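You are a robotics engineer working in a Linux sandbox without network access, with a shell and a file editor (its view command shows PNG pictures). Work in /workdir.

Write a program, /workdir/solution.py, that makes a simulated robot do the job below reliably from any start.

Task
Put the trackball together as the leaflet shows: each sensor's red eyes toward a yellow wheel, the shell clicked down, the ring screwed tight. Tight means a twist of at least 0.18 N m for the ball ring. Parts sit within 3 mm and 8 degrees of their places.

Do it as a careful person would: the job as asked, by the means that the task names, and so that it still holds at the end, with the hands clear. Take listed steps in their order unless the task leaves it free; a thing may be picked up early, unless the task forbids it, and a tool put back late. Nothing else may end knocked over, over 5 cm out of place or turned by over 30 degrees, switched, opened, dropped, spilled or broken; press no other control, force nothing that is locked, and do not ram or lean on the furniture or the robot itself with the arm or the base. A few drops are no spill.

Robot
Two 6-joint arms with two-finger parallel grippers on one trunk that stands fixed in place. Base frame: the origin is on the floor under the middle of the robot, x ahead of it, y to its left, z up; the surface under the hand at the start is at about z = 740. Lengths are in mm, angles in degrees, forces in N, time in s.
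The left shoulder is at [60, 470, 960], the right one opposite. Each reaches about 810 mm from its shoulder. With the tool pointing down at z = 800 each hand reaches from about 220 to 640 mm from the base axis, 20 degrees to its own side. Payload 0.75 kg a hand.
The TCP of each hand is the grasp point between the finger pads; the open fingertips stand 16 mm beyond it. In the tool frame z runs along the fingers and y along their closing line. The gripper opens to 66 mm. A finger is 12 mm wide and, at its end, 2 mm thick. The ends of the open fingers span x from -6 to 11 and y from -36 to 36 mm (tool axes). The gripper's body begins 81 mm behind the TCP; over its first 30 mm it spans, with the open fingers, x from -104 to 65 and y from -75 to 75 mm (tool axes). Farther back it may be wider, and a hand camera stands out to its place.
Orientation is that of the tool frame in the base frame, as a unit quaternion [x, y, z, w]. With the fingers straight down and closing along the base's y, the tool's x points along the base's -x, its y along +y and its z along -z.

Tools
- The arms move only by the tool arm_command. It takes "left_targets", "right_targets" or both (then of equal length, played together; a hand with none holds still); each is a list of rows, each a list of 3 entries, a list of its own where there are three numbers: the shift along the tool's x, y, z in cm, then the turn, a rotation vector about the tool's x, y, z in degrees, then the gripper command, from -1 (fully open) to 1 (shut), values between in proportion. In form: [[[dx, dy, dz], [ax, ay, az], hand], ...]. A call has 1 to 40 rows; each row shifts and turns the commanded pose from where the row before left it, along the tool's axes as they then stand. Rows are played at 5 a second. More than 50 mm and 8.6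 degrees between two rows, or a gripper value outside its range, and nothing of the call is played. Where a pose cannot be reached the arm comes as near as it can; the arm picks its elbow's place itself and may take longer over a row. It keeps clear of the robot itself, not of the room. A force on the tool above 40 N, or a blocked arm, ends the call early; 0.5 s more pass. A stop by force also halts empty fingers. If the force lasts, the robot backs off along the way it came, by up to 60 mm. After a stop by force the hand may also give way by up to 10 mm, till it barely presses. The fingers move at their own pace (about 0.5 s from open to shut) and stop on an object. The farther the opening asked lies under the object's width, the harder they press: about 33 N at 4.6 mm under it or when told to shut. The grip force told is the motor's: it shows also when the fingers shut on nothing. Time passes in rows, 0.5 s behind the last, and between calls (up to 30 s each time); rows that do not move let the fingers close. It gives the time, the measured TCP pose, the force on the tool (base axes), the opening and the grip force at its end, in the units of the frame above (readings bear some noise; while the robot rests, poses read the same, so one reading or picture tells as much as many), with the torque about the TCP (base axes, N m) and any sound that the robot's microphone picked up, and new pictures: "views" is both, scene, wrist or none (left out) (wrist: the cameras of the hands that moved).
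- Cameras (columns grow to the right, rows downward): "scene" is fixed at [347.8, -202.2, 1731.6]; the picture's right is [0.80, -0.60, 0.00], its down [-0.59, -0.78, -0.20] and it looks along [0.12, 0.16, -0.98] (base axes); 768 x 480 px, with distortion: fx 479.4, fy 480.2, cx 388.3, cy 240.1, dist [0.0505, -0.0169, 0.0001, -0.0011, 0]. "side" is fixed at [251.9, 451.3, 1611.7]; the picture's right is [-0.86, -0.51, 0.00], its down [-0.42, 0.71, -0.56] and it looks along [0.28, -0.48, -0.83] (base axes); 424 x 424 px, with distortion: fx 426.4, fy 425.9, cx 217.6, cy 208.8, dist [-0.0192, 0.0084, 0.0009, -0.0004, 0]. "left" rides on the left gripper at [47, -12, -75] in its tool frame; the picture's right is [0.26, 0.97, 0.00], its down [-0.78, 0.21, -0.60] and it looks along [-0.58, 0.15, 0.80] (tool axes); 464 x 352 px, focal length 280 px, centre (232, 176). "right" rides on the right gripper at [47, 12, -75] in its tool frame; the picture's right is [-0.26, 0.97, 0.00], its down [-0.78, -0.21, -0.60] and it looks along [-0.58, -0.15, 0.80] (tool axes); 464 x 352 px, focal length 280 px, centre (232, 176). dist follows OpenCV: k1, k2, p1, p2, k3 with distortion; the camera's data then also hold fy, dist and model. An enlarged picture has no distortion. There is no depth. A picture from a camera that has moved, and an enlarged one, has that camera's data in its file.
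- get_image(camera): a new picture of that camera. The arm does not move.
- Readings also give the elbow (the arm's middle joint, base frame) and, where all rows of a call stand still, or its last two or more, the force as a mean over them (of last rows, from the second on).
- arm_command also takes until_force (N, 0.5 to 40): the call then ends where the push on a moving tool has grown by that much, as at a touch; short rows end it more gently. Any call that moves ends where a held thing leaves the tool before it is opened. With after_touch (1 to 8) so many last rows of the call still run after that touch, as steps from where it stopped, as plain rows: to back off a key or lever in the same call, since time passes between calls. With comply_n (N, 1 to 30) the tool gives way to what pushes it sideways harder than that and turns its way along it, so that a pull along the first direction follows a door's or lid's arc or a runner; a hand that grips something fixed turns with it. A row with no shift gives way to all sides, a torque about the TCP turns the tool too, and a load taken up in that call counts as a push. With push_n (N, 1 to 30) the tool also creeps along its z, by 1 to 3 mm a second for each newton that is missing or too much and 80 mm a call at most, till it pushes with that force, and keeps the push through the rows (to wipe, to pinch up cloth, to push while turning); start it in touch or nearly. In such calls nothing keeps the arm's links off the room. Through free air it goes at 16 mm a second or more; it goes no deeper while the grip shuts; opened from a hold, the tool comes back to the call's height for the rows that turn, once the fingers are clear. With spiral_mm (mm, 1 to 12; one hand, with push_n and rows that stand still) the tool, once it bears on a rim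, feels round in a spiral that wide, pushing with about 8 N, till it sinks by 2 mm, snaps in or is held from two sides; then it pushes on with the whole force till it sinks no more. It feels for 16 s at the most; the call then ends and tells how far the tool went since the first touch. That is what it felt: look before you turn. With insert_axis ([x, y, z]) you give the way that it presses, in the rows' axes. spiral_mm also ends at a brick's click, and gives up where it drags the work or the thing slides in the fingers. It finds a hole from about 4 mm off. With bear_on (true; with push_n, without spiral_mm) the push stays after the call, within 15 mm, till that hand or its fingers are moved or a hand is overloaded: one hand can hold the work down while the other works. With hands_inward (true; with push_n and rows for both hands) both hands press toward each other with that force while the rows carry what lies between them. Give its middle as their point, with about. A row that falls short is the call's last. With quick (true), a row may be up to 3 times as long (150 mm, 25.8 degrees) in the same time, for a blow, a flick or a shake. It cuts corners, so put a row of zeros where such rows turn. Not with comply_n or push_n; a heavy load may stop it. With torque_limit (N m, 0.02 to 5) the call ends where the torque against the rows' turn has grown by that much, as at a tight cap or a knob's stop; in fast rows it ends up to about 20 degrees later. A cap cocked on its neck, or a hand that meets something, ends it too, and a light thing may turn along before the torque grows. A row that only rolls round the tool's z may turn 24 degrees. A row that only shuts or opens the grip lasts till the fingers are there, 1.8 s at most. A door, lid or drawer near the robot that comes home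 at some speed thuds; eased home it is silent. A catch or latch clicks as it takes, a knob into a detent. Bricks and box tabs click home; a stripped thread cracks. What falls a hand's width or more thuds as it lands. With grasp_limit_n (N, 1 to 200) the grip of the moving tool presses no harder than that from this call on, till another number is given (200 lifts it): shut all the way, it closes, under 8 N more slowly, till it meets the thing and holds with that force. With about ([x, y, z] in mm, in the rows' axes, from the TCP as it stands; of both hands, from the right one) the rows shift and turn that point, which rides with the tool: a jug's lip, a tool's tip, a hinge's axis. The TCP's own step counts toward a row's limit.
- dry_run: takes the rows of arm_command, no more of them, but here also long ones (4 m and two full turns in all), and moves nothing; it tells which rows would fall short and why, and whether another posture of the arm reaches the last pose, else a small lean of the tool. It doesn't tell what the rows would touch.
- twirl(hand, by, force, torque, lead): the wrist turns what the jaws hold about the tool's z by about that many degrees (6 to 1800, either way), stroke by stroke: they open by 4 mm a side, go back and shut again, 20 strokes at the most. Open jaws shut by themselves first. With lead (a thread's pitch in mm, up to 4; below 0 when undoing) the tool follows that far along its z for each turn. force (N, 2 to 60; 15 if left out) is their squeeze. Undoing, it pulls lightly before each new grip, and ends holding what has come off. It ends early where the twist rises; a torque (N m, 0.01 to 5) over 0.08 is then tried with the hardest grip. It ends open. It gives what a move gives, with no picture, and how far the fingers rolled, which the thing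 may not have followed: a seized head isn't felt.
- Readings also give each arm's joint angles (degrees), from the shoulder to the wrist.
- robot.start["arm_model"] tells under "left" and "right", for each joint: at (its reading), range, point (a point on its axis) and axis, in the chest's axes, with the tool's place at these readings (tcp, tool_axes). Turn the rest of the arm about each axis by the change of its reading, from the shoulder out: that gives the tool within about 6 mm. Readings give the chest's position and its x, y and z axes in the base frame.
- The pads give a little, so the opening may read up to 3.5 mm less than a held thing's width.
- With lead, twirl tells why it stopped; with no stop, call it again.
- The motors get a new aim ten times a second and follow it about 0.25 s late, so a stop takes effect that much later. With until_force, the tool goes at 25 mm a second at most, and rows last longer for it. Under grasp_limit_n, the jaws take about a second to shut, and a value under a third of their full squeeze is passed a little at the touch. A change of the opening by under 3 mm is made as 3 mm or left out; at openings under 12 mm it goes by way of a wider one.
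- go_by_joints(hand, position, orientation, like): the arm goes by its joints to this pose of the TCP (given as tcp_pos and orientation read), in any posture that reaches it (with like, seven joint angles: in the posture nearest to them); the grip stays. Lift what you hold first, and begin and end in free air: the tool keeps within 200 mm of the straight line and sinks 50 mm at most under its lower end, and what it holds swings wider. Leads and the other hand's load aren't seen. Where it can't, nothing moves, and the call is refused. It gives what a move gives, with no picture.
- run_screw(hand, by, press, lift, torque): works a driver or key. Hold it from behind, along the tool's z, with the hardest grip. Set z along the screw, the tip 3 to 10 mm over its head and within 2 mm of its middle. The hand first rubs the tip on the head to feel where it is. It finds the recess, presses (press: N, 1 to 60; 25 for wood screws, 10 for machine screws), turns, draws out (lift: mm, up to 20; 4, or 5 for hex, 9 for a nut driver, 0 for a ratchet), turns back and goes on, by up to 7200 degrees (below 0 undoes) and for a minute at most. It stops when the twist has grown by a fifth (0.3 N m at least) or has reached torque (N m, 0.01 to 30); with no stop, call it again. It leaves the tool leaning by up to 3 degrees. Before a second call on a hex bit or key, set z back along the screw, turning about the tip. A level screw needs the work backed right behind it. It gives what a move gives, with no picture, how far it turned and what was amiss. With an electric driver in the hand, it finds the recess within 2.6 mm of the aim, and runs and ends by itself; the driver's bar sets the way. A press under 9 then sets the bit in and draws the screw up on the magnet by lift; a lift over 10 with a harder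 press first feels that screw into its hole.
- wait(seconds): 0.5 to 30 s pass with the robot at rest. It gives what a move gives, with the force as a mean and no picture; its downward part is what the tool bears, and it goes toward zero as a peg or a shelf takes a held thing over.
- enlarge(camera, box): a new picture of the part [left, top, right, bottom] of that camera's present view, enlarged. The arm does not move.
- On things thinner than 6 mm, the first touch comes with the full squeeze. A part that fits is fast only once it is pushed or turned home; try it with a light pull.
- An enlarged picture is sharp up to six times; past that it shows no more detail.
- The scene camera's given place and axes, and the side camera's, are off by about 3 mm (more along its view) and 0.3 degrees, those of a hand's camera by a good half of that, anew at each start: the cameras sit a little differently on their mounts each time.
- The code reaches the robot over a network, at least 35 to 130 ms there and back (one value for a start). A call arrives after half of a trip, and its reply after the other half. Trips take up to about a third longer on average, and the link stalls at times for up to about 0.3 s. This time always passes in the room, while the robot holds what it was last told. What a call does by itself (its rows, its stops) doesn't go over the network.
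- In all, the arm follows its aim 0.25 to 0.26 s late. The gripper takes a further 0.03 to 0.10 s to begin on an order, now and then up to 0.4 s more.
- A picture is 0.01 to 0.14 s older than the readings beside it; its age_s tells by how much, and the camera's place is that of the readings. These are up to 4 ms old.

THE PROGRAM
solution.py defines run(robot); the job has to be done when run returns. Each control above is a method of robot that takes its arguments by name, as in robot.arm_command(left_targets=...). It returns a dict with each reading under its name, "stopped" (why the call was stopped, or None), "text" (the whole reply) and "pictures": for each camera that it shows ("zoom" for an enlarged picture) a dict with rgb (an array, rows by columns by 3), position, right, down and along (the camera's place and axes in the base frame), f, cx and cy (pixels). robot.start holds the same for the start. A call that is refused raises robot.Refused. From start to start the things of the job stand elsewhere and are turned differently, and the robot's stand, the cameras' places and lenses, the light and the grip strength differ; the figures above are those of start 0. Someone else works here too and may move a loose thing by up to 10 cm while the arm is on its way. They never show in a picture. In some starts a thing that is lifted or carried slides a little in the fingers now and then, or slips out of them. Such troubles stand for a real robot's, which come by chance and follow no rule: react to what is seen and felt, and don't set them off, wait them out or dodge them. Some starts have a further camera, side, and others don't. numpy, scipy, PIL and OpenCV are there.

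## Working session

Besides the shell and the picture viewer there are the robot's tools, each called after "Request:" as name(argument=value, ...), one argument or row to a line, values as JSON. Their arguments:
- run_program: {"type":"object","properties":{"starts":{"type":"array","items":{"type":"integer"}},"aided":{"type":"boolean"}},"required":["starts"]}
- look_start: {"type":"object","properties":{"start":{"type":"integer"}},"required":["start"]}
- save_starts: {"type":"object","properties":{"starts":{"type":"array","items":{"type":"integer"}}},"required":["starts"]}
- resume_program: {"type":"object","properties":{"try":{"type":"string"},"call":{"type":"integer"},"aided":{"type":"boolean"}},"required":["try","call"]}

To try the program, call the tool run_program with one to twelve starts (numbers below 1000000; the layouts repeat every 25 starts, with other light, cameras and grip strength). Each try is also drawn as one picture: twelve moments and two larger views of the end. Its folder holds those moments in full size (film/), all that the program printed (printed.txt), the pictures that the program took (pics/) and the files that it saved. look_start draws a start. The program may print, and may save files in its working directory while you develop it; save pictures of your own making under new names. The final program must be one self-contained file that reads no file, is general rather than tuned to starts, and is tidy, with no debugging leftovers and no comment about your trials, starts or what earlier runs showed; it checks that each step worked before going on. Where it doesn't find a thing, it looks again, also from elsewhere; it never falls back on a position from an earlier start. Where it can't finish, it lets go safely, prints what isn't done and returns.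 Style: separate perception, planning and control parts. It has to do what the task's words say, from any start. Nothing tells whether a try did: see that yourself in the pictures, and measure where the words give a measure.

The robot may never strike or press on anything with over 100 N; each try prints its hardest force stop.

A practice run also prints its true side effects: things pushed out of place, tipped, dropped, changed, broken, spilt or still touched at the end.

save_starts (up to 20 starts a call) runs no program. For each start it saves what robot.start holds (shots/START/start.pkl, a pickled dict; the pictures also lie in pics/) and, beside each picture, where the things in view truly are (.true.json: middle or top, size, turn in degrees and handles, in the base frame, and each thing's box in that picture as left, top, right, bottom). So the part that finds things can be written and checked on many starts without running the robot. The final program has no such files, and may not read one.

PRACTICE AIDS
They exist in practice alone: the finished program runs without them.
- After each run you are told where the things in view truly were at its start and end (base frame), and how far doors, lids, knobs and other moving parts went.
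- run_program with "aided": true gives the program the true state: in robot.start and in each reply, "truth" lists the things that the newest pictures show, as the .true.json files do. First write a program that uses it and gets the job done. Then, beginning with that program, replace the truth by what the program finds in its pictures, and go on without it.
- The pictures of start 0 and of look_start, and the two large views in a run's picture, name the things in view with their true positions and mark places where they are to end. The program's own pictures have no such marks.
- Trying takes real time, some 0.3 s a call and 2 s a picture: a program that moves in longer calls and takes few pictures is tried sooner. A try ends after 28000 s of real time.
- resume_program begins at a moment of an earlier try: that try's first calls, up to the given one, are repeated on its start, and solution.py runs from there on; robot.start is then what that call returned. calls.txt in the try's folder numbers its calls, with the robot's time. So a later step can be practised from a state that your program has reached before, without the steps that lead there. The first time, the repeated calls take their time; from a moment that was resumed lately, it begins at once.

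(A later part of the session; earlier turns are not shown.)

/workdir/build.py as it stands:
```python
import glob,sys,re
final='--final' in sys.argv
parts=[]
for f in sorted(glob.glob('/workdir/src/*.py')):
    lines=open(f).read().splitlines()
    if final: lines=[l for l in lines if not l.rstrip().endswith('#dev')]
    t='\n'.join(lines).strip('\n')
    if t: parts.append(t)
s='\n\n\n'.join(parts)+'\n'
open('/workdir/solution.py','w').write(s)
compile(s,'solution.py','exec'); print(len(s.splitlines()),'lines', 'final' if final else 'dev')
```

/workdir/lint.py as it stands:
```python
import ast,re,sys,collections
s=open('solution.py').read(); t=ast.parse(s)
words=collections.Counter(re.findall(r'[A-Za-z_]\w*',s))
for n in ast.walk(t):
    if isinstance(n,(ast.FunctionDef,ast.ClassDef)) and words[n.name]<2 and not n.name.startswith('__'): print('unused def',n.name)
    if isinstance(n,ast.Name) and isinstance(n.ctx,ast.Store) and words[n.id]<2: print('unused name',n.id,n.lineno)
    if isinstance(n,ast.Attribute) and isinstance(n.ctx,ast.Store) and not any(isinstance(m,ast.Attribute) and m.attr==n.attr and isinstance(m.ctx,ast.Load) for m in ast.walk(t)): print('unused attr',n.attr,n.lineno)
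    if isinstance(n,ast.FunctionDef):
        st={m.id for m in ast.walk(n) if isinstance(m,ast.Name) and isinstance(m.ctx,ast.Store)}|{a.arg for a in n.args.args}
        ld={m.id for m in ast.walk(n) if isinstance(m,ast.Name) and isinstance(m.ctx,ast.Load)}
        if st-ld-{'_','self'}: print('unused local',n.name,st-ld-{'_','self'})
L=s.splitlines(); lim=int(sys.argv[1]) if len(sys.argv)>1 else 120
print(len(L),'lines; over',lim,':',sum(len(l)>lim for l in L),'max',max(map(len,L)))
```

Request:
run_program(
  starts=[343,345,346,347,348,350,351,352,353,354,355,356],
)

```text
start 343: the program ran to its end; ended at 743 s after 477 calls; force stops 0; side effects: none; picture: runs/070_start343/film.png
truly, at the start (base frame, mm): trackball base middle [534.0, 31.0, 752.0], turned -91.0 degrees; encoder roller middle [427.0, 199.0, 758.0], turned -175.0 degrees; sensor board middle [536.0, 169.0, 762.0], turned -83.0 degrees; encoder roller middle [606.0, 140.0, 748.0], turned 102.0 degrees; sensor board middle [463.0, 159.0, 762.0], turned -83.0 degrees; idler roller middle [440.0, 248.0, 763.0], turned -83.0 degrees; tracker ball middle [531.0, -259.0, 769.0], turned -101.0 degrees; trackball shell middle [477.0, -141.0, 766.0], turned 65.0 degrees; ball ring middle [455.0, -286.0, 755.0], turned 72.0 degrees; roller holder middle [498.0, 217.0, 754.0], turned -83.0 degrees; shell holder middle [519.0, -189.0, 754.0], turned -77.0 degrees
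truly, at the end (base frame, mm): trackball base middle [291.0, 24.0, 752.0], turned -83.0 degrees; encoder roller middle [324.0, 41.0, 760.0], turned -83.0 degrees; sensor board middle [321.0, 71.0, 760.0], turned -83.0 degrees; encoder roller middle [293.0, 2.0, 760.0], turned 6.0 degrees; sensor board middle [263.0, -2.0, 760.0], turned 7.0 degrees; idler roller middle [286.0, 39.0, 760.0], turned -128.0 degrees; tracker ball middle [304.0, 25.0, 771.0], turned -96.0 degrees; trackball shell middle [291.0, 24.0, 764.0], turned -84.0 degrees; ball ring middle [304.0, 25.0, 780.0], turned -103.0 degrees; roller holder middle [499.0, 216.0, 754.0], turned -83.0 degrees
The trackball is assembled.

start 345: the program ran to its end; ended at 698 s after 441 calls; force stops 0; side effects: none; picture: runs/070_start345/film.png
truly, at the start (base frame, mm): trackball base middle [439.0, 23.0, 752.0], turned -171.0 degrees; encoder roller middle [469.0, 116.0, 748.0], turned -2.0 degrees; sensor board middle [577.0, 166.0, 762.0], turned -93.0 degrees; encoder roller middle [552.0, 396.0, 748.0], turned -52.0 degrees; sensor board middle [503.0, 170.0, 762.0], turned -93.0 degrees; idler roller middle [520.0, 234.0, 756.0], turned -75.0 degrees; tracker ball middle [544.0, -283.0, 773.0], turned -102.0 degrees; trackball shell middle [497.0, -147.0, 766.0], turned -15.0 degrees; ball ring middle [454.0, -308.0, 753.0], turned 167.0 degrees; roller holder middle [548.0, 220.0, 754.0], turned -93.0 degrees; shell holder middle [524.0, -205.0, 754.0], turned -102.0 degrees
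truly, at the end (base frame, mm): trackball base middle [298.0, 41.0, 752.0], turned -168.0 degrees; encoder roller middle [276.0, 37.0, 760.0], turned -78.0 degrees; sensor board middle [270.0, 66.0, 760.0], turned -78.0 degrees; encoder roller middle [318.0, 10.0, 760.0], turned -168.0 degrees; sensor board middle [348.0, 16.0, 760.0], turned -168.0 degrees; idler roller middle [313.0, 48.0, 760.0], turned 147.0 degrees; tracker ball middle [301.0, 29.0, 771.0], turned -89.0 degrees; trackball shell middle [298.0, 41.0, 764.0], turned -168.0 degrees; ball ring middle [301.0, 29.0, 780.0], turned 14.0 degrees
The trackball is assembled.

start 346: the program ran to its end; ended at 706 s after 438 calls; force stops 0; side effects: none; picture: runs/070_start346/film.png
truly, at the start (base frame, mm): trackball base middle [450.0, 36.0, 752.0], turned 56.0 degrees; encoder roller middle [565.0, 258.0, 763.0], turned -90.0 degrees; sensor board middle [552.0, 168.0, 762.0], turned -90.0 degrees; encoder roller middle [518.0, 258.0, 763.0], turned -90.0 degrees; sensor board middle [478.0, 168.0, 762.0], turned -90.0 degrees; idler roller middle [425.0, 165.0, 751.0], turned 168.0 degrees; tracker ball middle [561.0, -309.0, 769.0], turned -169.0 degrees; trackball shell middle [526.0, -160.0, 766.0], turned -89.0 degrees; ball ring middle [476.0, -309.0, 755.0], turned 42.0 degrees; roller holder middle [520.0, 220.0, 754.0], turned -90.0 degrees; shell holder middle [533.0, -205.0, 754.0], turned -89.0 degrees; trackball leaflet middle [775.0, 8.0, 873.0], turned -99.0 degrees
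truly, at the end (base frame, mm): trackball base middle [305.0, 21.0, 752.0], turned 57.0 degrees; encoder roller middle [318.0, 40.0, 760.0], turned 147.0 degrees; sensor board middle [343.0, 23.0, 760.0], turned 147.0 degrees; encoder roller middle [268.0, 29.0, 760.0], turned 57.0 degrees; sensor board middle [253.0, 4.0, 760.0], turned 57.0 degrees; idler roller middle [299.0, 6.0, 760.0], turned -168.0 degrees; tracker ball middle [294.0, 28.0, 771.0], turned -161.0 degrees; trackball shell middle [305.0, 21.0, 764.0], turned 57.0 degrees; ball ring middle [294.0, 28.0, 780.0], turned -143.0 degrees
The trackball is assembled.

start 347: the program ran to its end; ended at 718 s after 429 calls; force stops 0; side effects: none; picture: runs/070_start347/film.png
truly, at the start (base frame, mm): trackball base middle [510.0, 41.0, 752.0], turned 119.0 degrees; encoder roller middle [515.0, 258.0, 763.0], turned -90.0 degrees; sensor board middle [502.0, 168.0, 762.0], turned -90.0 degrees; encoder roller middle [449.0, 280.0, 758.0], turned -78.0 degrees; sensor board middle [428.0, 168.0, 762.0], turned -90.0 degrees; idler roller middle [324.0, 292.0, 746.0], turned 93.0 degrees; tracker ball middle [475.0, -252.0, 769.0], turned -118.0 degrees; trackball shell middle [402.0, -130.0, 764.0], turned 166.0 degrees; ball ring middle [381.0, -289.0, 753.0], turned 116.0 degrees; roller holder middle [470.0, 220.0, 754.0], turned -90.0 degrees; shell holder middle [470.0, -200.0, 754.0], turned -90.0 degrees; trackball leaflet middle [725.0, 100.0, 873.0], turned -91.0 degrees
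truly, at the end (base frame, mm): trackball base middle [305.0, 44.0, 752.0], turned 119.0 degrees; encoder roller middle [281.0, 15.0, 760.0], turned 119.0 degrees; sensor board middle [296.0, -11.0, 760.0], turned 119.0 degrees; encoder roller middle [294.0, 64.0, 760.0], turned -151.0 degrees; sensor board middle [321.0, 78.0, 760.0], turned -151.0 degrees; idler roller middle [315.0, 31.0, 760.0], turned 74.0 degrees; tracker ball middle [294.0, 38.0, 771.0], turned -118.0 degrees; trackball shell middle [305.0, 44.0, 764.0], turned 119.0 degrees; ball ring middle [294.0, 38.0, 780.0], turned -66.0 degrees; roller holder middle [469.0, 220.0, 754.0], turned -90.0 degrees; shell holder middle [470.0, -200.0, 754.0], turned -90.0 degrees
The trackball is assembled.

start 348: the program ran to its end; ended at 671 s after 433 calls; force stops 0; side effects: none; picture: runs/070_start348/film.png
truly, at the start (base frame, mm): trackball base middle [455.0, 22.0, 752.0], turned -87.0 degrees; encoder roller middle [492.0, 254.0, 763.0], turned -92.0 degrees; sensor board middle [476.0, 164.0, 762.0], turned -92.0 degrees; encoder roller middle [445.0, 256.0, 763.0], turned -92.0 degrees; sensor board middle [402.0, 167.0, 762.0], turned -92.0 degrees; idler roller middle [416.0, 114.0, 746.0], turned 13.0 degrees; tracker ball middle [530.0, -250.0, 773.0], turned -82.0 degrees; trackball shell middle [402.0, -120.0, 764.0], turned -96.0 degrees; ball ring middle [400.0, -251.0, 753.0], turned -114.0 degrees; roller holder middle [446.0, 218.0, 754.0], turned -92.0 degrees; shell holder middle [485.0, -184.0, 754.0], turned -82.0 degrees
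truly, at the end (base frame, mm): trackball base middle [296.0, 33.0, 752.0], turned -81.0 degrees; encoder roller middle [298.0, 11.0, 760.0], turned 9.0 degrees; sensor board middle [323.0, 82.0, 760.0], turned -81.0 degrees; encoder roller middle [328.0, 52.0, 760.0], turned -81.0 degrees; sensor board middle [269.0, 6.0, 760.0], turned 9.0 degrees; idler roller middle [290.0, 48.0, 760.0], turned 54.0 degrees; tracker ball middle [308.0, 35.0, 771.0], turned -97.0 degrees; trackball shell middle [296.0, 33.0, 764.0], turned -81.0 degrees; ball ring middle [308.0, 35.0, 780.0], turned 68.0 degrees; roller holder middle [446.0, 217.0, 754.0], turned -91.0 degrees; shell holder middle [485.0, -184.0, 754.0], turned -83.0 degrees
The trackball is assembled.

start 350: the program ran to its end; ended at 768 s after 460 calls; force stops 0; side effects: none; picture: runs/070_start350/film.png
truly, at the start (base frame, mm): trackball base middle [450.0, 11.0, 752.0], turned 162.0 degrees; encoder roller middle [482.0, 123.0, 748.0], turned 6.0 degrees; sensor board middle [552.0, 168.0, 762.0], turned -90.0 degrees; encoder roller middle [488.0, 211.0, 758.0], turned -23.0 degrees; sensor board middle [478.0, 168.0, 762.0], turned -90.0 degrees; idler roller middle [505.0, 353.0, 746.0], turned -20.0 degrees; tracker ball middle [557.0, -292.0, 773.0], turned -93.0 degrees; trackball shell middle [521.0, -173.0, 766.0], turned -93.0 degrees; ball ring middle [490.0, -312.0, 755.0], turned 76.0 degrees; roller holder middle [520.0, 220.0, 754.0], turned -90.0 degrees; shell holder middle [525.0, -218.0, 754.0], turned -93.0 degrees
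truly, at the end (base frame, mm): trackball base middle [309.0, 40.0, 752.0], turned 169.0 degrees; encoder roller middle [288.0, 44.0, 760.0], turned -101.0 degrees; sensor board middle [294.0, 74.0, 760.0], turned -101.0 degrees; encoder roller middle [316.0, 3.0, 760.0], turned 169.0 degrees; sensor board middle [345.0, -3.0, 760.0], turned 169.0 degrees; idler roller middle [326.0, 40.0, 760.0], turned -56.0 degrees; tracker ball middle [307.0, 28.0, 771.0], turned -103.0 degrees; trackball shell middle [309.0, 40.0, 764.0], turned 169.0 degrees; ball ring middle [307.0, 28.0, 780.0], turned -117.0 degrees
The trackball is assembled.

start 351: the program ran to its end; ended at 730 s after 463 calls; force stops 0; side effects: none; picture: runs/070_start351/film.png
truly, at the start (base frame, mm): trackball base middle [494.0, 50.0, 752.0], turned -100.0 degrees; encoder roller middle [515.0, 258.0, 763.0], turned -90.0 degrees; sensor board middle [502.0, 168.0, 762.0], turned -90.0 degrees; encoder roller middle [373.0, 187.0, 748.0], turned 88.0 degrees; sensor board middle [428.0, 168.0, 762.0], turned -90.0 degrees; idler roller middle [375.0, 277.0, 746.0], turned 96.0 degrees; tracker ball middle [534.0, -254.0, 769.0], turned -131.0 degrees; trackball shell middle [403.0, -99.0, 765.0], turned -80.0 degrees; ball ring middle [384.0, -208.0, 755.0], turned 18.0 degrees; shell holder middle [458.0, -160.0, 754.0], turned -80.0 degrees; roller holder middle [470.0, 220.0, 754.0], turned -90.0 degrees; trackball leaflet middle [738.0, -65.0, 873.0], turned -80.0 degrees
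truly, at the end (base frame, mm): trackball base middle [288.0, 41.0, 752.0], turned -96.0 degrees; encoder roller middle [324.0, 50.0, 760.0], turned -96.0 degrees; sensor board middle [256.0, 22.0, 760.0], turned -6.0 degrees; encoder roller middle [286.0, 18.0, 760.0], turned -6.0 degrees; sensor board middle [327.0, 80.0, 760.0], turned -96.0 degrees; idler roller middle [287.0, 57.0, 760.0], turned 39.0 degrees; tracker ball middle [301.0, 39.0, 771.0], turned -135.0 degrees; trackball shell middle [288.0, 41.0, 764.0], turned -96.0 degrees; ball ring middle [301.0, 39.0, 780.0], turned -153.0 degrees; shell holder middle [458.0, -160.0, 754.0], turned -80.0 degrees; roller holder middle [476.0, 220.0, 754.0], turned -90.0 degrees
The trackball is assembled.

start 352: the program ran to its end; ended at 676 s after 445 calls; force stops 0; side effects: none; picture: runs/070_start352/film.png
truly, at the start (base frame, mm): trackball base middle [468.0, 28.0, 752.0], turned -87.0 degrees; encoder roller middle [540.0, 254.0, 763.0], turned -93.0 degrees; sensor board middle [522.0, 164.0, 762.0], turned -93.0 degrees; encoder roller middle [495.0, 336.0, 748.0], turned -159.0 degrees; sensor board middle [448.0, 168.0, 762.0], turned -93.0 degrees; idler roller middle [475.0, 248.0, 756.0], turned 146.0 degrees; tracker ball middle [556.0, -272.0, 773.0], turned -90.0 degrees; trackball shell middle [485.0, -136.0, 766.0], turned -26.0 degrees; ball ring middle [485.0, -305.0, 755.0], turned -141.0 degrees; shell holder middle [520.0, -200.0, 754.0], turned -90.0 degrees; roller holder middle [493.0, 218.0, 754.0], turned -93.0 degrees
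truly, at the end (base frame, mm): trackball base middle [290.0, 19.0, 752.0], turned -82.0 degrees; encoder roller middle [322.0, 36.0, 760.0], turned -82.0 degrees; sensor board middle [318.0, 67.0, 760.0], turned -82.0 degrees; encoder roller middle [293.0, -3.0, 760.0], turned 8.0 degrees; sensor board middle [263.0, -8.0, 760.0], turned 8.0 degrees; idler roller middle [284.0, 34.0, 760.0], turned -127.0 degrees; tracker ball middle [302.0, 21.0, 771.0], turned -81.0 degrees; trackball shell middle [290.0, 19.0, 764.0], turned -82.0 degrees; ball ring middle [302.0, 21.0, 780.0], turned 42.0 degrees; roller holder middle [493.0, 218.0, 754.0], turned -93.0 degrees
The trackball is assembled.

start 353: the program ran to its end; ended at 773 s after 483 calls; force stops 0; side effects: none; picture: runs/070_start353/film.png
truly, at the start (base frame, mm): trackball base middle [503.0, 30.0, 752.0], turned -94.0 degrees; encoder roller middle [587.0, 295.0, 756.0], turned -114.0 degrees; sensor board middle [552.0, 168.0, 762.0], turned -90.0 degrees; encoder roller middle [446.0, 139.0, 757.0], turned -174.0 degrees; sensor board middle [478.0, 167.0, 762.0], turned -90.0 degrees; idler roller middle [566.0, 122.0, 749.0], turned -67.0 degrees; tracker ball middle [570.0, -276.0, 773.0], turned -64.0 degrees; trackball shell middle [490.0, -140.0, 766.0], turned 42.0 degrees; ball ring middle [425.0, -292.0, 753.0], turned 111.0 degrees; shell holder middle [515.0, -205.0, 754.0], turned -95.0 degrees; folded orange t-shirt middle [534.0, 896.0, 769.0], turned -89.0 degrees; folded orange t-shirt middle [539.0, 902.0, 750.0], turned -91.0 degrees
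truly, at the end (base frame, mm): trackball base middle [284.0, 27.0, 752.0], turned -95.0 degrees; encoder roller middle [281.0, 5.0, 760.0], turned -5.0 degrees; sensor board middle [251.0, 7.0, 760.0], turned -5.0 degrees; encoder roller middle [319.0, 38.0, 760.0], turned -95.0 degrees; sensor board middle [322.0, 67.0, 760.0], turned -95.0 degrees; idler roller middle [281.0, 43.0, 760.0], turned -140.0 degrees; tracker ball middle [296.0, 26.0, 771.0], turned -66.0 degrees; trackball shell middle [284.0, 27.0, 764.0], turned -94.0 degrees; ball ring middle [296.0, 26.0, 780.0], turned -60.0 degrees
The trackball is assembled.

start 354: the program ran to its end; ended at 725 s after 466 calls; force stops 0; side effects: none; picture: runs/070_start354/film.png
truly, at the start (base frame, mm): trackball base middle [496.0, -31.0, 752.0], turned -99.0 degrees; encoder roller middle [550.0, 197.0, 758.0], turned 80.0 degrees; sensor board middle [552.0, 118.0, 762.0], turned -90.0 degrees; encoder roller middle [425.0, 209.0, 752.0], turned 134.0 degrees; sensor board middle [478.0, 118.0, 762.0], turned -90.0 degrees; idler roller middle [466.0, 170.0, 756.0], turned -27.0 degrees; tracker ball middle [478.0, -303.0, 769.0], turned 11.0 degrees; trackball shell middle [512.0, -209.0, 766.0], turned -83.0 degrees; ball ring middle [497.0, -370.0, 754.0], turned -161.0 degrees; roller holder middle [520.0, 170.0, 754.0], turned -90.0 degrees; shell holder middle [524.0, -253.0, 754.0], turned -83.0 degrees
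truly, at the end (base frame, mm): trackball base middle [280.0, 33.0, 752.0], turned -101.0 degrees; encoder roller middle [317.0, 39.0, 760.0], turned -101.0 degrees; sensor board middle [246.0, 18.0, 760.0], turned -11.0 degrees; encoder roller middle [276.0, 12.0, 760.0], turned -11.0 degrees; sensor board middle [323.0, 69.0, 760.0], turned -101.0 degrees; idler roller middle [280.0, 50.0, 760.0], turned 34.0 degrees; tracker ball middle [293.0, 31.0, 771.0], turned -2.0 degrees; trackball shell middle [280.0, 33.0, 764.0], turned -101.0 degrees; ball ring middle [293.0, 31.0, 780.0], turned 30.0 degrees
The trackball is assembled.

start 355: the program ran to its end; ended at 767 s after 483 calls; force stops 0; side effects: none; picture: runs/070_start355/film.png
truly, at the start (base frame, mm): trackball base middle [486.0, 16.0, 752.0], turned 9.0 degrees; encoder roller middle [434.0, 276.0, 752.0], turned -159.0 degrees; sensor board middle [574.0, 159.0, 762.0], turned -84.0 degrees; encoder roller middle [383.0, 174.0, 748.0], turned -38.0 degrees; sensor board middle [500.0, 151.0, 762.0], turned -84.0 degrees; idler roller middle [525.0, 234.0, 756.0], turned 18.0 degrees; tracker ball middle [574.0, -210.0, 769.0], turned 10.0 degrees; trackball shell middle [435.0, -166.0, 766.0], turned 91.0 degrees; ball ring middle [459.0, -274.0, 755.0], turned -155.0 degrees; roller holder middle [537.0, 208.0, 754.0], turned -84.0 degrees; shell holder middle [531.0, -197.0, 754.0], turned -83.0 degrees
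truly, at the end (base frame, mm): trackball base middle [292.0, 14.0, 752.0], turned 13.0 degrees; encoder roller middle [313.0, 18.0, 760.0], turned 103.0 degrees; sensor board middle [320.0, -11.0, 760.0], turned 103.0 degrees; encoder roller middle [271.0, 44.0, 760.0], turned 13.0 degrees; sensor board middle [242.0, 37.0, 760.0], turned 13.0 degrees; idler roller middle [277.0, 7.0, 760.0], turned -32.0 degrees; tracker ball middle [289.0, 26.0, 771.0], turned 20.0 degrees; trackball shell middle [291.0, 14.0, 764.0], turned 13.0 degrees; ball ring middle [289.0, 26.0, 780.0], turned 34.0 degrees
The trackball is assembled.

start 356: the program ran to its end; ended at 738 s after 465 calls; force stops 0; side effects: none; picture: runs/070_start356/film.png
truly, at the start (base frame, mm): trackball base middle [459.0, 29.0, 752.0], turned 111.0 degrees; encoder roller middle [572.0, 207.0, 758.0], turned 75.0 degrees; sensor board middle [552.0, 168.0, 762.0], turned -90.0 degrees; encoder roller middle [518.0, 258.0, 763.0], turned -90.0 degrees; sensor board middle [478.0, 168.0, 762.0], turned -90.0 degrees; idler roller middle [422.0, 199.0, 749.0], turned 152.0 degrees; tracker ball middle [536.0, -311.0, 773.0], turned -99.0 degrees; trackball shell middle [463.0, -180.0, 766.0], turned 48.0 degrees; ball ring middle [455.0, -319.0, 755.0], turned 32.0 degrees; shell holder middle [511.0, -234.0, 754.0], turned -99.0 degrees; roller holder middle [520.0, 220.0, 754.0], turned -90.0 degrees
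truly, at the end (base frame, mm): trackball base middle [303.0, 29.0, 752.0], turned 112.0 degrees; encoder roller middle [295.0, 50.0, 760.0], turned -158.0 degrees; sensor board middle [323.0, 61.0, 760.0], turned -158.0 degrees; encoder roller middle [276.0, 4.0, 760.0], turned 112.0 degrees; sensor board middle [287.0, -23.0, 760.0], turned 112.0 degrees; idler roller middle [312.0, 16.0, 760.0], turned 67.0 degrees; tracker ball middle [291.0, 25.0, 771.0], turned -105.0 degrees; trackball shell middle [303.0, 29.0, 764.0], turned 112.0 degrees; ball ring middle [291.0, 25.0, 780.0], turned -131.0 degrees
The trackball is assembled.
```

View /workdir/runs/070_start351/film.png

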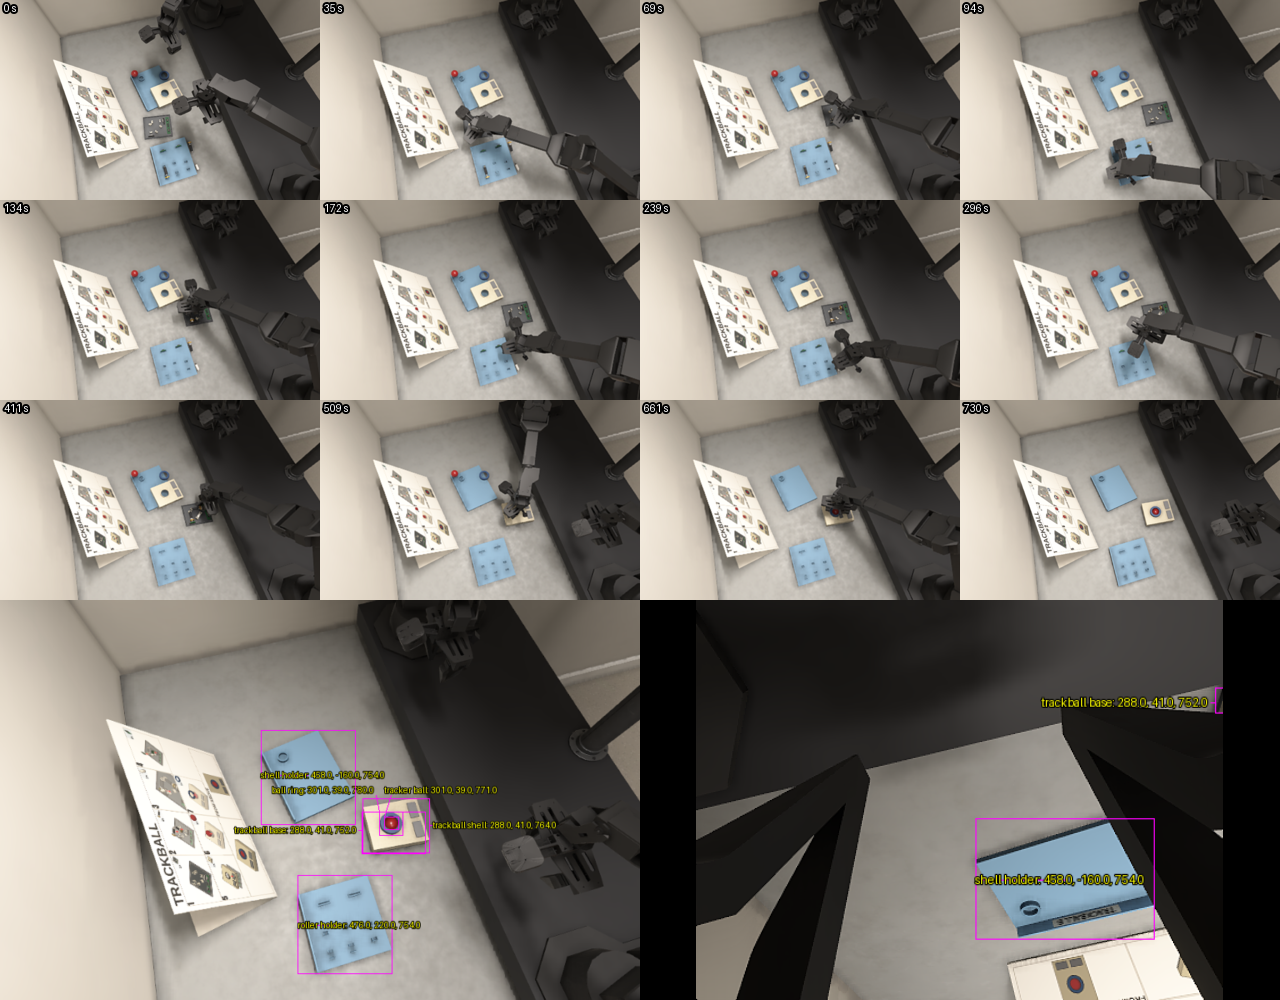

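```bash
cd /workdir && python build.py --final && python lint.py && cp solution.py solution_070_final.py && grep -nE "#dev|log\(|pickle|open\(|CLOCK" solution.py; sed -n 1,14p solution.py; grep -n "^# ---" solution.py; cat endcheck.py | head -30
```

```text
2348 lines final
unused local onward {'limit'}
2348 lines; over 120 : 0 max 120
369:        self.log = cv2.GaussianBlur(np.log(self.rgb.astype(np.float32) + DARK_LEVEL), (0, 0), 0.8)
433:        step = np.log(c1 + DARK_LEVEL) - np.log(c0 + DARK_LEVEL)
645:    log = np.log(np.asarray(colours, float) + DARK_LEVEL)
702:            tile = np.log(sample(view.rgb, pixels).astype(np.float32) + DARK_LEVEL)
"""Assemble the trackball: rollers, sensors, shell, ball and ring, in the leaflet's order."""
import collections
import itertools

import cv2
import numpy as np
from scipy import ndimage
from scipy.spatial import ConvexHull
from scipy.spatial.transform import Rotation


# ----------------------------------------------------------------------------- geometry

X, Y, Z = np.eye(3)
12:# ----------------------------------------------------------------------------- geometry
182:# ----------------------------------------------------------------------------- the shapes of the things
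350:# ----------------------------------------------------------------------------- perception: fitting shapes to edges
663:# ----------------------------------------------------------------------------- perception: the table from above
747:# ----------------------------------------------------------------------------- perception: finding the things
891:# ----------------------------------------------------------------------------- perception: the hand's camera
984:# ----------------------------------------------------------------------------- perception: what is known of the bench
1117:# ----------------------------------------------------------------------------- planning: the arm's kinematics
1206:# ----------------------------------------------------------------------------- planning: room for the hand
1241:# ----------------------------------------------------------------------------- planning: grips
1436:# ----------------------------------------------------------------------------- planning: ways and spots on the table
1526:# ----------------------------------------------------------------------------- control: one arm
1839:# ----------------------------------------------------------------------------- control: the job
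"""Reads 'start N: base x y z yaw; enc ..; ...' lines and prints each part's miss from its seat."""
import sys, numpy as np
SE={'e':[(-13.1,34.55,0),(21.93,-0.48,90)],'i':[(-15.6,-2.98,-45)],'s':[(-45.72,34.55,0),(21.93,-33.1,90)]}
def R(a): a=np.radians(a); return np.array([[np.cos(a),-np.sin(a)],[np.sin(a),np.cos(a)]])
for l in sys.stdin:
    if not l.strip(): continue
    n,rest=l.split(':'); th=[(t.split()[0],np.array(t.split()[1:],float)) for t in rest.split(';')]
    b=dict(th)['b']; out=[]; worst=[0,0]
    for k,v in th:
        if k=='b': continue
        p=R(-b[3])@(v[:2]-b[:2]); yaw=v[3]-b[3]
        opts={'e':[(x+(-2.9)*np.cos(np.radians(a))*0,y,a) for x,y,a in SE['e']],'i':SE['i'],'s':SE['s'],'h':[(0,0,0)],'k':[(0,12.5,None)],'r':[(0,12.5,None)]}[k]
        x,y,a=min(opts,key=lambda o:np.hypot(*(p-o[:2])))
        per=180 if k=='i' else 360
        da=0 if a is None else (yaw-a+per/2)%per-per/2
        d=R(-(a or 0))@(p-(x,y)); z={'e':760,'i':760,'s':760,'h':764,'k':771,'r':780}[k]
        out.append('%s(%+.1f %+.1f %+.0f|%+.0f)'%(k,*d,v[2]-z,da))
    print(n,*out)
```

Request:
run_program(
  starts=[500,501,502,503,504,505,506,507,508,509,510,511],
)

```text
start 500: the program ran to its end; ended at 702 s after 440 calls; force stops 0; side effects: none; picture: runs/071_start500/film.png
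truly, at the start (base frame, mm): trackball base middle [450.0, 11.0, 752.0], turned 162.0 degrees; encoder roller middle [482.0, 123.0, 748.0], turned 6.0 degrees; sensor board middle [552.0, 168.0, 762.0], turned -90.0 degrees; encoder roller middle [488.0, 211.0, 758.0], turned -23.0 degrees; sensor board middle [478.0, 168.0, 762.0], turned -90.0 degrees; idler roller middle [505.0, 353.0, 746.0], turned -20.0 degrees; tracker ball middle [557.0, -292.0, 773.0], turned -93.0 degrees; trackball shell middle [521.0, -173.0, 766.0], turned -93.0 degrees; ball ring middle [490.0, -312.0, 755.0], turned 76.0 degrees; roller holder middle [520.0, 220.0, 754.0], turned -90.0 degrees; shell holder middle [525.0, -218.0, 754.0], turned -93.0 degrees
truly, at the end (base frame, mm): trackball base middle [307.0, 42.0, 752.0], turned 168.0 degrees; encoder roller middle [285.0, 47.0, 760.0], turned -102.0 degrees; sensor board middle [292.0, 77.0, 760.0], turned -102.0 degrees; encoder roller middle [312.0, 6.0, 760.0], turned 168.0 degrees; sensor board middle [342.0, -1.0, 760.0], turned 168.0 degrees; idler roller middle [323.0, 42.0, 760.0], turned -57.0 degrees; tracker ball middle [305.0, 30.0, 771.0], turned -103.0 degrees; trackball shell middle [307.0, 42.0, 764.0], turned 168.0 degrees; ball ring middle [305.0, 30.0, 780.0], turned -89.0 degrees
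The trackball is assembled.

start 501: the program ran to its end; ended at 766 s after 498 calls; force stops 0; side effects: none; picture: runs/071_start501/film.png
truly, at the start (base frame, mm): trackball base middle [494.0, 50.0, 752.0], turned -100.0 degrees; encoder roller middle [515.0, 258.0, 763.0], turned -90.0 degrees; sensor board middle [502.0, 168.0, 762.0], turned -90.0 degrees; encoder roller middle [373.0, 187.0, 748.0], turned 88.0 degrees; sensor board middle [428.0, 168.0, 762.0], turned -90.0 degrees; idler roller middle [375.0, 277.0, 746.0], turned 96.0 degrees; tracker ball middle [534.0, -254.0, 769.0], turned -131.0 degrees; trackball shell middle [403.0, -99.0, 765.0], turned -80.0 degrees; ball ring middle [384.0, -208.0, 755.0], turned 18.0 degrees; shell holder middle [458.0, -160.0, 754.0], turned -80.0 degrees; roller holder middle [470.0, 220.0, 754.0], turned -90.0 degrees
truly, at the end (base frame, mm): trackball base middle [288.0, 43.0, 752.0], turned -97.0 degrees; encoder roller middle [324.0, 52.0, 760.0], turned -97.0 degrees; sensor board middle [327.0, 82.0, 760.0], turned -97.0 degrees; encoder roller middle [284.0, 21.0, 760.0], turned -7.0 degrees; sensor board middle [255.0, 25.0, 760.0], turned -7.0 degrees; idler roller middle [286.0, 59.0, 760.0], turned 38.0 degrees; tracker ball middle [300.0, 42.0, 771.0], turned -136.0 degrees; trackball shell middle [288.0, 43.0, 764.0], turned -97.0 degrees; ball ring middle [300.0, 42.0, 780.0], turned -151.0 degrees; roller holder middle [468.0, 220.0, 754.0], turned -89.0 degrees; shell holder middle [458.0, -160.0, 754.0], turned -80.0 degrees
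Setback: the sensor does not come free.
The trackball is assembled.

start 502: the program ran to its end; ended at 695 s after 461 calls; force stops 0; side effects: none; picture: runs/071_start502/film.png
truly, at the start (base frame, mm): trackball base middle [468.0, 28.0, 752.0], turned -87.0 degrees; encoder roller middle [539.0, 254.0, 763.0], turned -93.0 degrees; sensor board middle [522.0, 164.0, 762.0], turned -93.0 degrees; encoder roller middle [495.0, 336.0, 748.0], turned -159.0 degrees; sensor board middle [448.0, 168.0, 762.0], turned -93.0 degrees; idler roller middle [474.0, 248.0, 756.0], turned 146.0 degrees; tracker ball middle [556.0, -272.0, 773.0], turned -90.0 degrees; trackball shell middle [485.0, -136.0, 766.0], turned -26.0 degrees; ball ring middle [485.0, -305.0, 755.0], turned -141.0 degrees; shell holder middle [520.0, -200.0, 754.0], turned -90.0 degrees; roller holder middle [493.0, 218.0, 754.0], turned -93.0 degrees
truly, at the end (base frame, mm): trackball base middle [291.0, 23.0, 752.0], turned -82.0 degrees; encoder roller middle [294.0, 1.0, 760.0], turned 8.0 degrees; sensor board middle [320.0, 70.0, 760.0], turned -82.0 degrees; encoder roller middle [324.0, 40.0, 760.0], turned -82.0 degrees; sensor board middle [264.0, -3.0, 760.0], turned 8.0 degrees; idler roller middle [286.0, 38.0, 760.0], turned -127.0 degrees; tracker ball middle [304.0, 25.0, 771.0], turned -84.0 degrees; trackball shell middle [291.0, 23.0, 764.0], turned -82.0 degrees; ball ring middle [304.0, 25.0, 780.0], turned 50.0 degrees; roller holder middle [492.0, 218.0, 754.0], turned -93.0 degrees
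The trackball is assembled.

start 503: the program ran to its end; ended at 772 s after 475 calls; force stops 0; side effects: none; picture: runs/071_start503/film.png
truly, at the start (base frame, mm): trackball base middle [503.0, 30.0, 752.0], turned -94.0 degrees; encoder roller middle [587.0, 295.0, 756.0], turned -114.0 degrees; sensor board middle [552.0, 168.0, 762.0], turned -90.0 degrees; encoder roller middle [446.0, 139.0, 757.0], turned -174.0 degrees; sensor board middle [478.0, 167.0, 762.0], turned -90.0 degrees; idler roller middle [566.0, 122.0, 749.0], turned -67.0 degrees; tracker ball middle [570.0, -276.0, 773.0], turned -64.0 degrees; trackball shell middle [490.0, -140.0, 766.0], turned 42.0 degrees; ball ring middle [425.0, -292.0, 753.0], turned 111.0 degrees; shell holder middle [515.0, -205.0, 754.0], turned -95.0 degrees; roller holder middle [520.0, 220.0, 754.0], turned -90.0 degrees
truly, at the end (base frame, mm): trackball base middle [289.0, 23.0, 752.0], turned -95.0 degrees; encoder roller middle [287.0, 1.0, 760.0], turned -5.0 degrees; sensor board middle [257.0, 3.0, 760.0], turned -5.0 degrees; encoder roller middle [325.0, 33.0, 760.0], turned -95.0 degrees; sensor board middle [327.0, 63.0, 760.0], turned -95.0 degrees; idler roller middle [287.0, 39.0, 760.0], turned -140.0 degrees; tracker ball middle [302.0, 22.0, 771.0], turned -68.0 degrees; trackball shell middle [289.0, 23.0, 764.0], turned -95.0 degrees; ball ring middle [302.0, 22.0, 780.0], turned -67.0 degrees
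The trackball is assembled.

start 504: the program ran to its end; ended at 722 s after 464 calls; force stops 0; side effects: none; picture: runs/071_start504/film.png
truly, at the start (base frame, mm): trackball base middle [496.0, -30.0, 752.0], turned -99.0 degrees; encoder roller middle [550.0, 197.0, 758.0], turned 80.0 degrees; sensor board middle [552.0, 118.0, 762.0], turned -90.0 degrees; encoder roller middle [425.0, 209.0, 752.0], turned 134.0 degrees; sensor board middle [478.0, 118.0, 762.0], turned -90.0 degrees; idler roller middle [466.0, 170.0, 756.0], turned -27.0 degrees; tracker ball middle [478.0, -303.0, 769.0], turned 11.0 degrees; trackball shell middle [512.0, -209.0, 766.0], turned -83.0 degrees; ball ring middle [497.0, -370.0, 754.0], turned -161.0 degrees; roller holder middle [520.0, 170.0, 754.0], turned -90.0 degrees; shell holder middle [524.0, -253.0, 754.0], turned -83.0 degrees
truly, at the end (base frame, mm): trackball base middle [283.0, 34.0, 752.0], turned -102.0 degrees; encoder roller middle [320.0, 40.0, 760.0], turned -102.0 degrees; sensor board middle [248.0, 19.0, 760.0], turned -12.0 degrees; encoder roller middle [278.0, 12.0, 760.0], turned -12.0 degrees; sensor board middle [325.0, 69.0, 760.0], turned -102.0 degrees; idler roller middle [283.0, 50.0, 760.0], turned 33.0 degrees; tracker ball middle [295.0, 32.0, 771.0], turned 26.0 degrees; trackball shell middle [283.0, 34.0, 764.0], turned -102.0 degrees; ball ring middle [295.0, 32.0, 780.0], turned 33.0 degrees
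Setback: the idler roller is not where it was.
The trackball is assembled.

start 505: the program ran to its end; ended at 802 s after 501 calls; force stops 0; side effects: none; picture: runs/071_start505/film.png
truly, at the start (base frame, mm): trackball base middle [486.0, 16.0, 752.0], turned 9.0 degrees; encoder roller middle [434.0, 276.0, 752.0], turned -159.0 degrees; sensor board middle [574.0, 159.0, 762.0], turned -84.0 degrees; encoder roller middle [383.0, 174.0, 748.0], turned -38.0 degrees; sensor board middle [500.0, 151.0, 762.0], turned -84.0 degrees; idler roller middle [525.0, 234.0, 756.0], turned 18.0 degrees; tracker ball middle [574.0, -210.0, 769.0], turned 10.0 degrees; trackball shell middle [435.0, -166.0, 766.0], turned 91.0 degrees; ball ring middle [459.0, -274.0, 755.0], turned -155.0 degrees; roller holder middle [537.0, 208.0, 754.0], turned -84.0 degrees; shell holder middle [531.0, -197.0, 754.0], turned -83.0 degrees
truly, at the end (base frame, mm): trackball base middle [297.0, 18.0, 752.0], turned 7.0 degrees; encoder roller middle [319.0, 20.0, 760.0], turned 97.0 degrees; sensor board middle [323.0, -10.0, 760.0], turned 97.0 degrees; encoder roller middle [279.0, 50.0, 760.0], turned 7.0 degrees; sensor board middle [250.0, 46.0, 760.0], turned 7.0 degrees; idler roller middle [282.0, 12.0, 760.0], turned -38.0 degrees; tracker ball middle [295.0, 30.0, 771.0], turned 20.0 degrees; trackball shell middle [297.0, 18.0, 764.0], turned 7.0 degrees; ball ring middle [295.0, 30.0, 780.0], turned 44.0 degrees
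The trackball is assembled.

start 506: the program ran to its end; ended at 711 s after 447 calls; force stops 0; side effects: none; picture: runs/071_start506/film.png
truly, at the start (base frame, mm): trackball base middle [459.0, 29.0, 752.0], turned 111.0 degrees; encoder roller middle [572.0, 207.0, 758.0], turned 75.0 degrees; sensor board middle [552.0, 168.0, 762.0], turned -90.0 degrees; encoder roller middle [518.0, 258.0, 763.0], turned -90.0 degrees; sensor board middle [478.0, 168.0, 762.0], turned -90.0 degrees; idler roller middle [422.0, 199.0, 749.0], turned 152.0 degrees; tracker ball middle [536.0, -311.0, 773.0], turned -99.0 degrees; trackball shell middle [463.0, -180.0, 766.0], turned 48.0 degrees; ball ring middle [455.0, -319.0, 755.0], turned 32.0 degrees; roller holder middle [520.0, 220.0, 754.0], turned -90.0 degrees; shell holder middle [511.0, -234.0, 754.0], turned -99.0 degrees
truly, at the end (base frame, mm): trackball base middle [307.0, 25.0, 752.0], turned 112.0 degrees; encoder roller middle [299.0, 46.0, 760.0], turned -158.0 degrees; sensor board middle [328.0, 57.0, 760.0], turned -158.0 degrees; encoder roller middle [280.0, 0.0, 760.0], turned 112.0 degrees; sensor board middle [292.0, -28.0, 760.0], turned 112.0 degrees; idler roller middle [317.0, 12.0, 760.0], turned 67.0 degrees; tracker ball middle [296.0, 20.0, 771.0], turned -101.0 degrees; trackball shell middle [307.0, 25.0, 764.0], turned 112.0 degrees; ball ring middle [296.0, 20.0, 780.0], turned -146.0 degrees; shell holder middle [511.0, -234.0, 754.0], turned -99.0 degrees
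The trackball is assembled.

start 507: the program ran to its end; ended at 1007 s after 593 calls; force stops 0; side effects: none; picture: runs/071_start507/film.png
truly, at the start (base frame, mm): trackball base middle [551.0, -22.0, 752.0], turned -98.0 degrees; encoder roller middle [582.0, 232.0, 758.0], turned 88.0 degrees; sensor board middle [552.0, 118.0, 762.0], turned -90.0 degrees; encoder roller middle [518.0, 208.0, 763.0], turned -90.0 degrees; sensor board middle [478.0, 118.0, 762.0], turned -90.0 degrees; idler roller middle [440.0, 75.0, 751.0], turned 66.0 degrees; tracker ball middle [568.0, -313.0, 773.0], turned -77.0 degrees; trackball shell middle [478.0, -202.0, 766.0], turned 153.0 degrees; ball ring middle [445.0, -354.0, 753.0], turned -5.0 degrees; shell holder middle [516.0, -251.0, 754.0], turned -77.0 degrees; roller holder middle [520.0, 170.0, 754.0], turned -90.0 degrees
truly, at the end (base frame, mm): trackball base middle [278.0, 31.0, 752.0], turned -103.0 degrees; encoder roller middle [272.0, 9.0, 760.0], turned -13.0 degrees; sensor board middle [243.0, 16.0, 760.0], turned -13.0 degrees; encoder roller middle [315.0, 35.0, 760.0], turned -103.0 degrees; sensor board middle [321.0, 65.0, 760.0], turned -103.0 degrees; idler roller middle [279.0, 47.0, 760.0], turned 32.0 degrees; tracker ball middle [290.0, 28.0, 771.0], turned -85.0 degrees; trackball shell middle [278.0, 31.0, 764.0], turned -103.0 degrees; ball ring middle [290.0, 28.0, 780.0], turned 172.0 degrees
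Setback: the grip on the encoder roller failed.
Setback: the grip on the encoder roller failed.
Setback: the grip on the encoder roller failed.
The trackball is assembled.

start 508: the program ran to its end; ended at 777 s after 500 calls; force stops 0; side effects: none; picture: runs/071_start508/film.png
truly, at the start (base frame, mm): trackball base middle [495.0, -27.0, 752.0], turned 87.0 degrees; encoder roller middle [535.0, 211.0, 763.0], turned -81.0 degrees; sensor board middle [536.0, 120.0, 762.0], turned -81.0 degrees; encoder roller middle [489.0, 204.0, 763.0], turned -81.0 degrees; sensor board middle [463.0, 109.0, 762.0], turned -81.0 degrees; idler roller middle [516.0, 71.0, 749.0], turned -118.0 degrees; tracker ball middle [582.0, -317.0, 773.0], turned -124.0 degrees; trackball shell middle [444.0, -191.0, 765.0], turned 47.0 degrees; ball ring middle [435.0, -367.0, 751.0], turned -40.0 degrees; shell holder middle [520.0, -250.0, 754.0], turned -90.0 degrees; roller holder middle [497.0, 167.0, 754.0], turned -81.0 degrees
truly, at the end (base frame, mm): trackball base middle [316.0, 28.0, 752.0], turned 76.0 degrees; encoder roller middle [321.0, 49.0, 760.0], turned 166.0 degrees; sensor board middle [351.0, 41.0, 760.0], turned 166.0 degrees; encoder roller middle [279.0, 23.0, 760.0], turned 76.0 degrees; sensor board middle [272.0, -6.0, 760.0], turned 76.0 degrees; idler roller middle [315.0, 12.0, 760.0], turned -149.0 degrees; tracker ball middle [304.0, 31.0, 771.0], turned -138.0 degrees; trackball shell middle [316.0, 28.0, 764.0], turned 76.0 degrees; ball ring middle [304.0, 31.0, 780.0], turned 141.0 degrees; roller holder middle [494.0, 168.0, 754.0], turned -81.0 degrees
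Setback: the sensor does not come free.
The trackball is assembled.

start 509: the program ran to its end; ended at 742 s after 474 calls; force stops 0; side effects: none; picture: runs/071_start509/film.png
truly, at the start (base frame, mm): trackball base middle [554.0, 23.0, 752.0], turned -102.0 degrees; encoder roller middle [515.0, 314.0, 752.0], turned 142.0 degrees; sensor board middle [552.0, 170.0, 762.0], turned -86.0 degrees; encoder roller middle [479.0, 240.0, 758.0], turned 117.0 degrees; sensor board middle [479.0, 165.0, 762.0], turned -86.0 degrees; idler roller middle [479.0, 80.0, 746.0], turned -174.0 degrees; tracker ball middle [559.0, -302.0, 769.0], turned 87.0 degrees; trackball shell middle [543.0, -152.0, 766.0], turned -96.0 degrees; ball ring middle [495.0, -261.0, 755.0], turned 84.0 degrees; shell holder middle [544.0, -198.0, 754.0], turned -96.0 degrees; roller holder middle [517.0, 220.0, 754.0], turned -86.0 degrees
truly, at the end (base frame, mm): trackball base middle [281.0, 30.0, 752.0], turned -101.0 degrees; encoder roller middle [318.0, 36.0, 760.0], turned -101.0 degrees; sensor board middle [247.0, 14.0, 760.0], turned -11.0 degrees; encoder roller middle [277.0, 8.0, 760.0], turned -11.0 degrees; sensor board middle [323.0, 66.0, 760.0], turned -101.0 degrees; idler roller middle [281.0, 46.0, 760.0], turned -146.0 degrees; tracker ball middle [294.0, 28.0, 771.0], turned 74.0 degrees; trackball shell middle [281.0, 30.0, 764.0], turned -101.0 degrees; ball ring middle [294.0, 28.0, 780.0], turned -104.0 degrees
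The trackball is assembled.

start 510: the program ran to its end; ended at 858 s after 509 calls; force stops 0; side effects: none; picture: runs/071_start510/film.png
truly, at the start (base frame, mm): trackball base middle [578.0, 31.0, 752.0], turned -35.0 degrees; encoder roller middle [564.0, 258.0, 758.0], turned 23.0 degrees; sensor board middle [552.0, 167.0, 762.0], turned -90.0 degrees; encoder roller middle [535.0, 338.0, 748.0], turned -164.0 degrees; sensor board middle [478.0, 167.0, 762.0], turned -90.0 degrees; idler roller middle [492.0, 207.0, 756.0], turned -161.0 degrees; tracker ball middle [568.0, -304.0, 772.0], turned 141.0 degrees; trackball shell middle [514.0, -171.0, 766.0], turned -96.0 degrees; ball ring middle [446.0, -317.0, 755.0], turned -155.0 degrees; shell holder middle [516.0, -217.0, 754.0], turned -96.0 degrees; roller holder middle [520.0, 220.0, 754.0], turned -90.0 degrees
truly, at the end (base frame, mm): trackball base middle [294.0, 12.0, 752.0], turned -16.0 degrees; encoder roller middle [315.0, 5.0, 760.0], turned 74.0 degrees; sensor board middle [307.0, -23.0, 760.0], turned 74.0 degrees; encoder roller middle [291.0, 49.0, 760.0], turned -16.0 degrees; sensor board middle [262.0, 57.0, 760.0], turned -16.0 degrees; idler roller middle [278.0, 13.0, 760.0], turned 119.0 degrees; tracker ball middle [298.0, 24.0, 771.0], turned 154.0 degrees; trackball shell middle [294.0, 12.0, 764.0], turned -16.0 degrees; ball ring middle [298.0, 24.0, 780.0], turned 34.0 degrees
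Setback: the left arm was stopped in row 6 (left hand): the held thing left the tool; the commanded pose is now the measured one.
The trackball is assembled.

start 511: the program ran to its end; ended at 817 s after 502 calls; force stops 0; side effects: none; picture: runs/071_start511/film.png
truly, at the start (base frame, mm): trackball base middle [508.0, 26.0, 752.0], turned -106.0 degrees; encoder roller middle [548.0, 133.0, 748.0], turned 179.0 degrees; sensor board middle [502.0, 171.0, 762.0], turned -87.0 degrees; encoder roller middle [368.0, 129.0, 748.0], turned -58.0 degrees; sensor board middle [428.0, 167.0, 762.0], turned -87.0 degrees; idler roller middle [494.0, 107.0, 746.0], turned 59.0 degrees; tracker ball middle [507.0, -214.0, 769.0], turned -37.0 degrees; trackball shell middle [455.0, -131.0, 766.0], turned 4.0 degrees; ball ring middle [378.0, -276.0, 753.0], turned -33.0 degrees; shell holder middle [470.0, -200.0, 754.0], turned -90.0 degrees; roller holder middle [467.0, 221.0, 754.0], turned -87.0 degrees
truly, at the end (base frame, mm): trackball base middle [291.0, 24.0, 752.0], turned -107.0 degrees; encoder roller middle [284.0, 3.0, 760.0], turned -17.0 degrees; sensor board middle [336.0, 56.0, 760.0], turned -107.0 degrees; encoder roller middle [328.0, 26.0, 760.0], turned -107.0 degrees; sensor board middle [255.0, 12.0, 760.0], turned -17.0 degrees; idler roller middle [292.0, 40.0, 760.0], turned 28.0 degrees; tracker ball middle [303.0, 21.0, 771.0], turned -27.0 degrees; trackball shell middle [291.0, 24.0, 764.0], turned -107.0 degrees; ball ring middle [303.0, 21.0, 780.0], turned 138.0 degrees; roller holder middle [467.0, 221.0, 754.0], turned -87.0 degrees; shell holder middle [470.0, -200.0, 754.0], turned -90.0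 degrees
Setback: the grip on the encoder roller failed.
The trackball is assembled.
```

```bash
cd /workdir && cmp solution.py solution_070_final.py && echo same && python lint.py; wc -l solution.py; grep -n -i -E "open\(|pickle|truth|imwrite|\.save\(" solution.py | head; grep -n -i -E "#.*(start [0-9]|run [0-9]|trial|earlier run)" solution.py | head
```

```text
same
unused local onward {'limit'}
2348 lines; over 120 : 0 max 120
2348 solution.py
```

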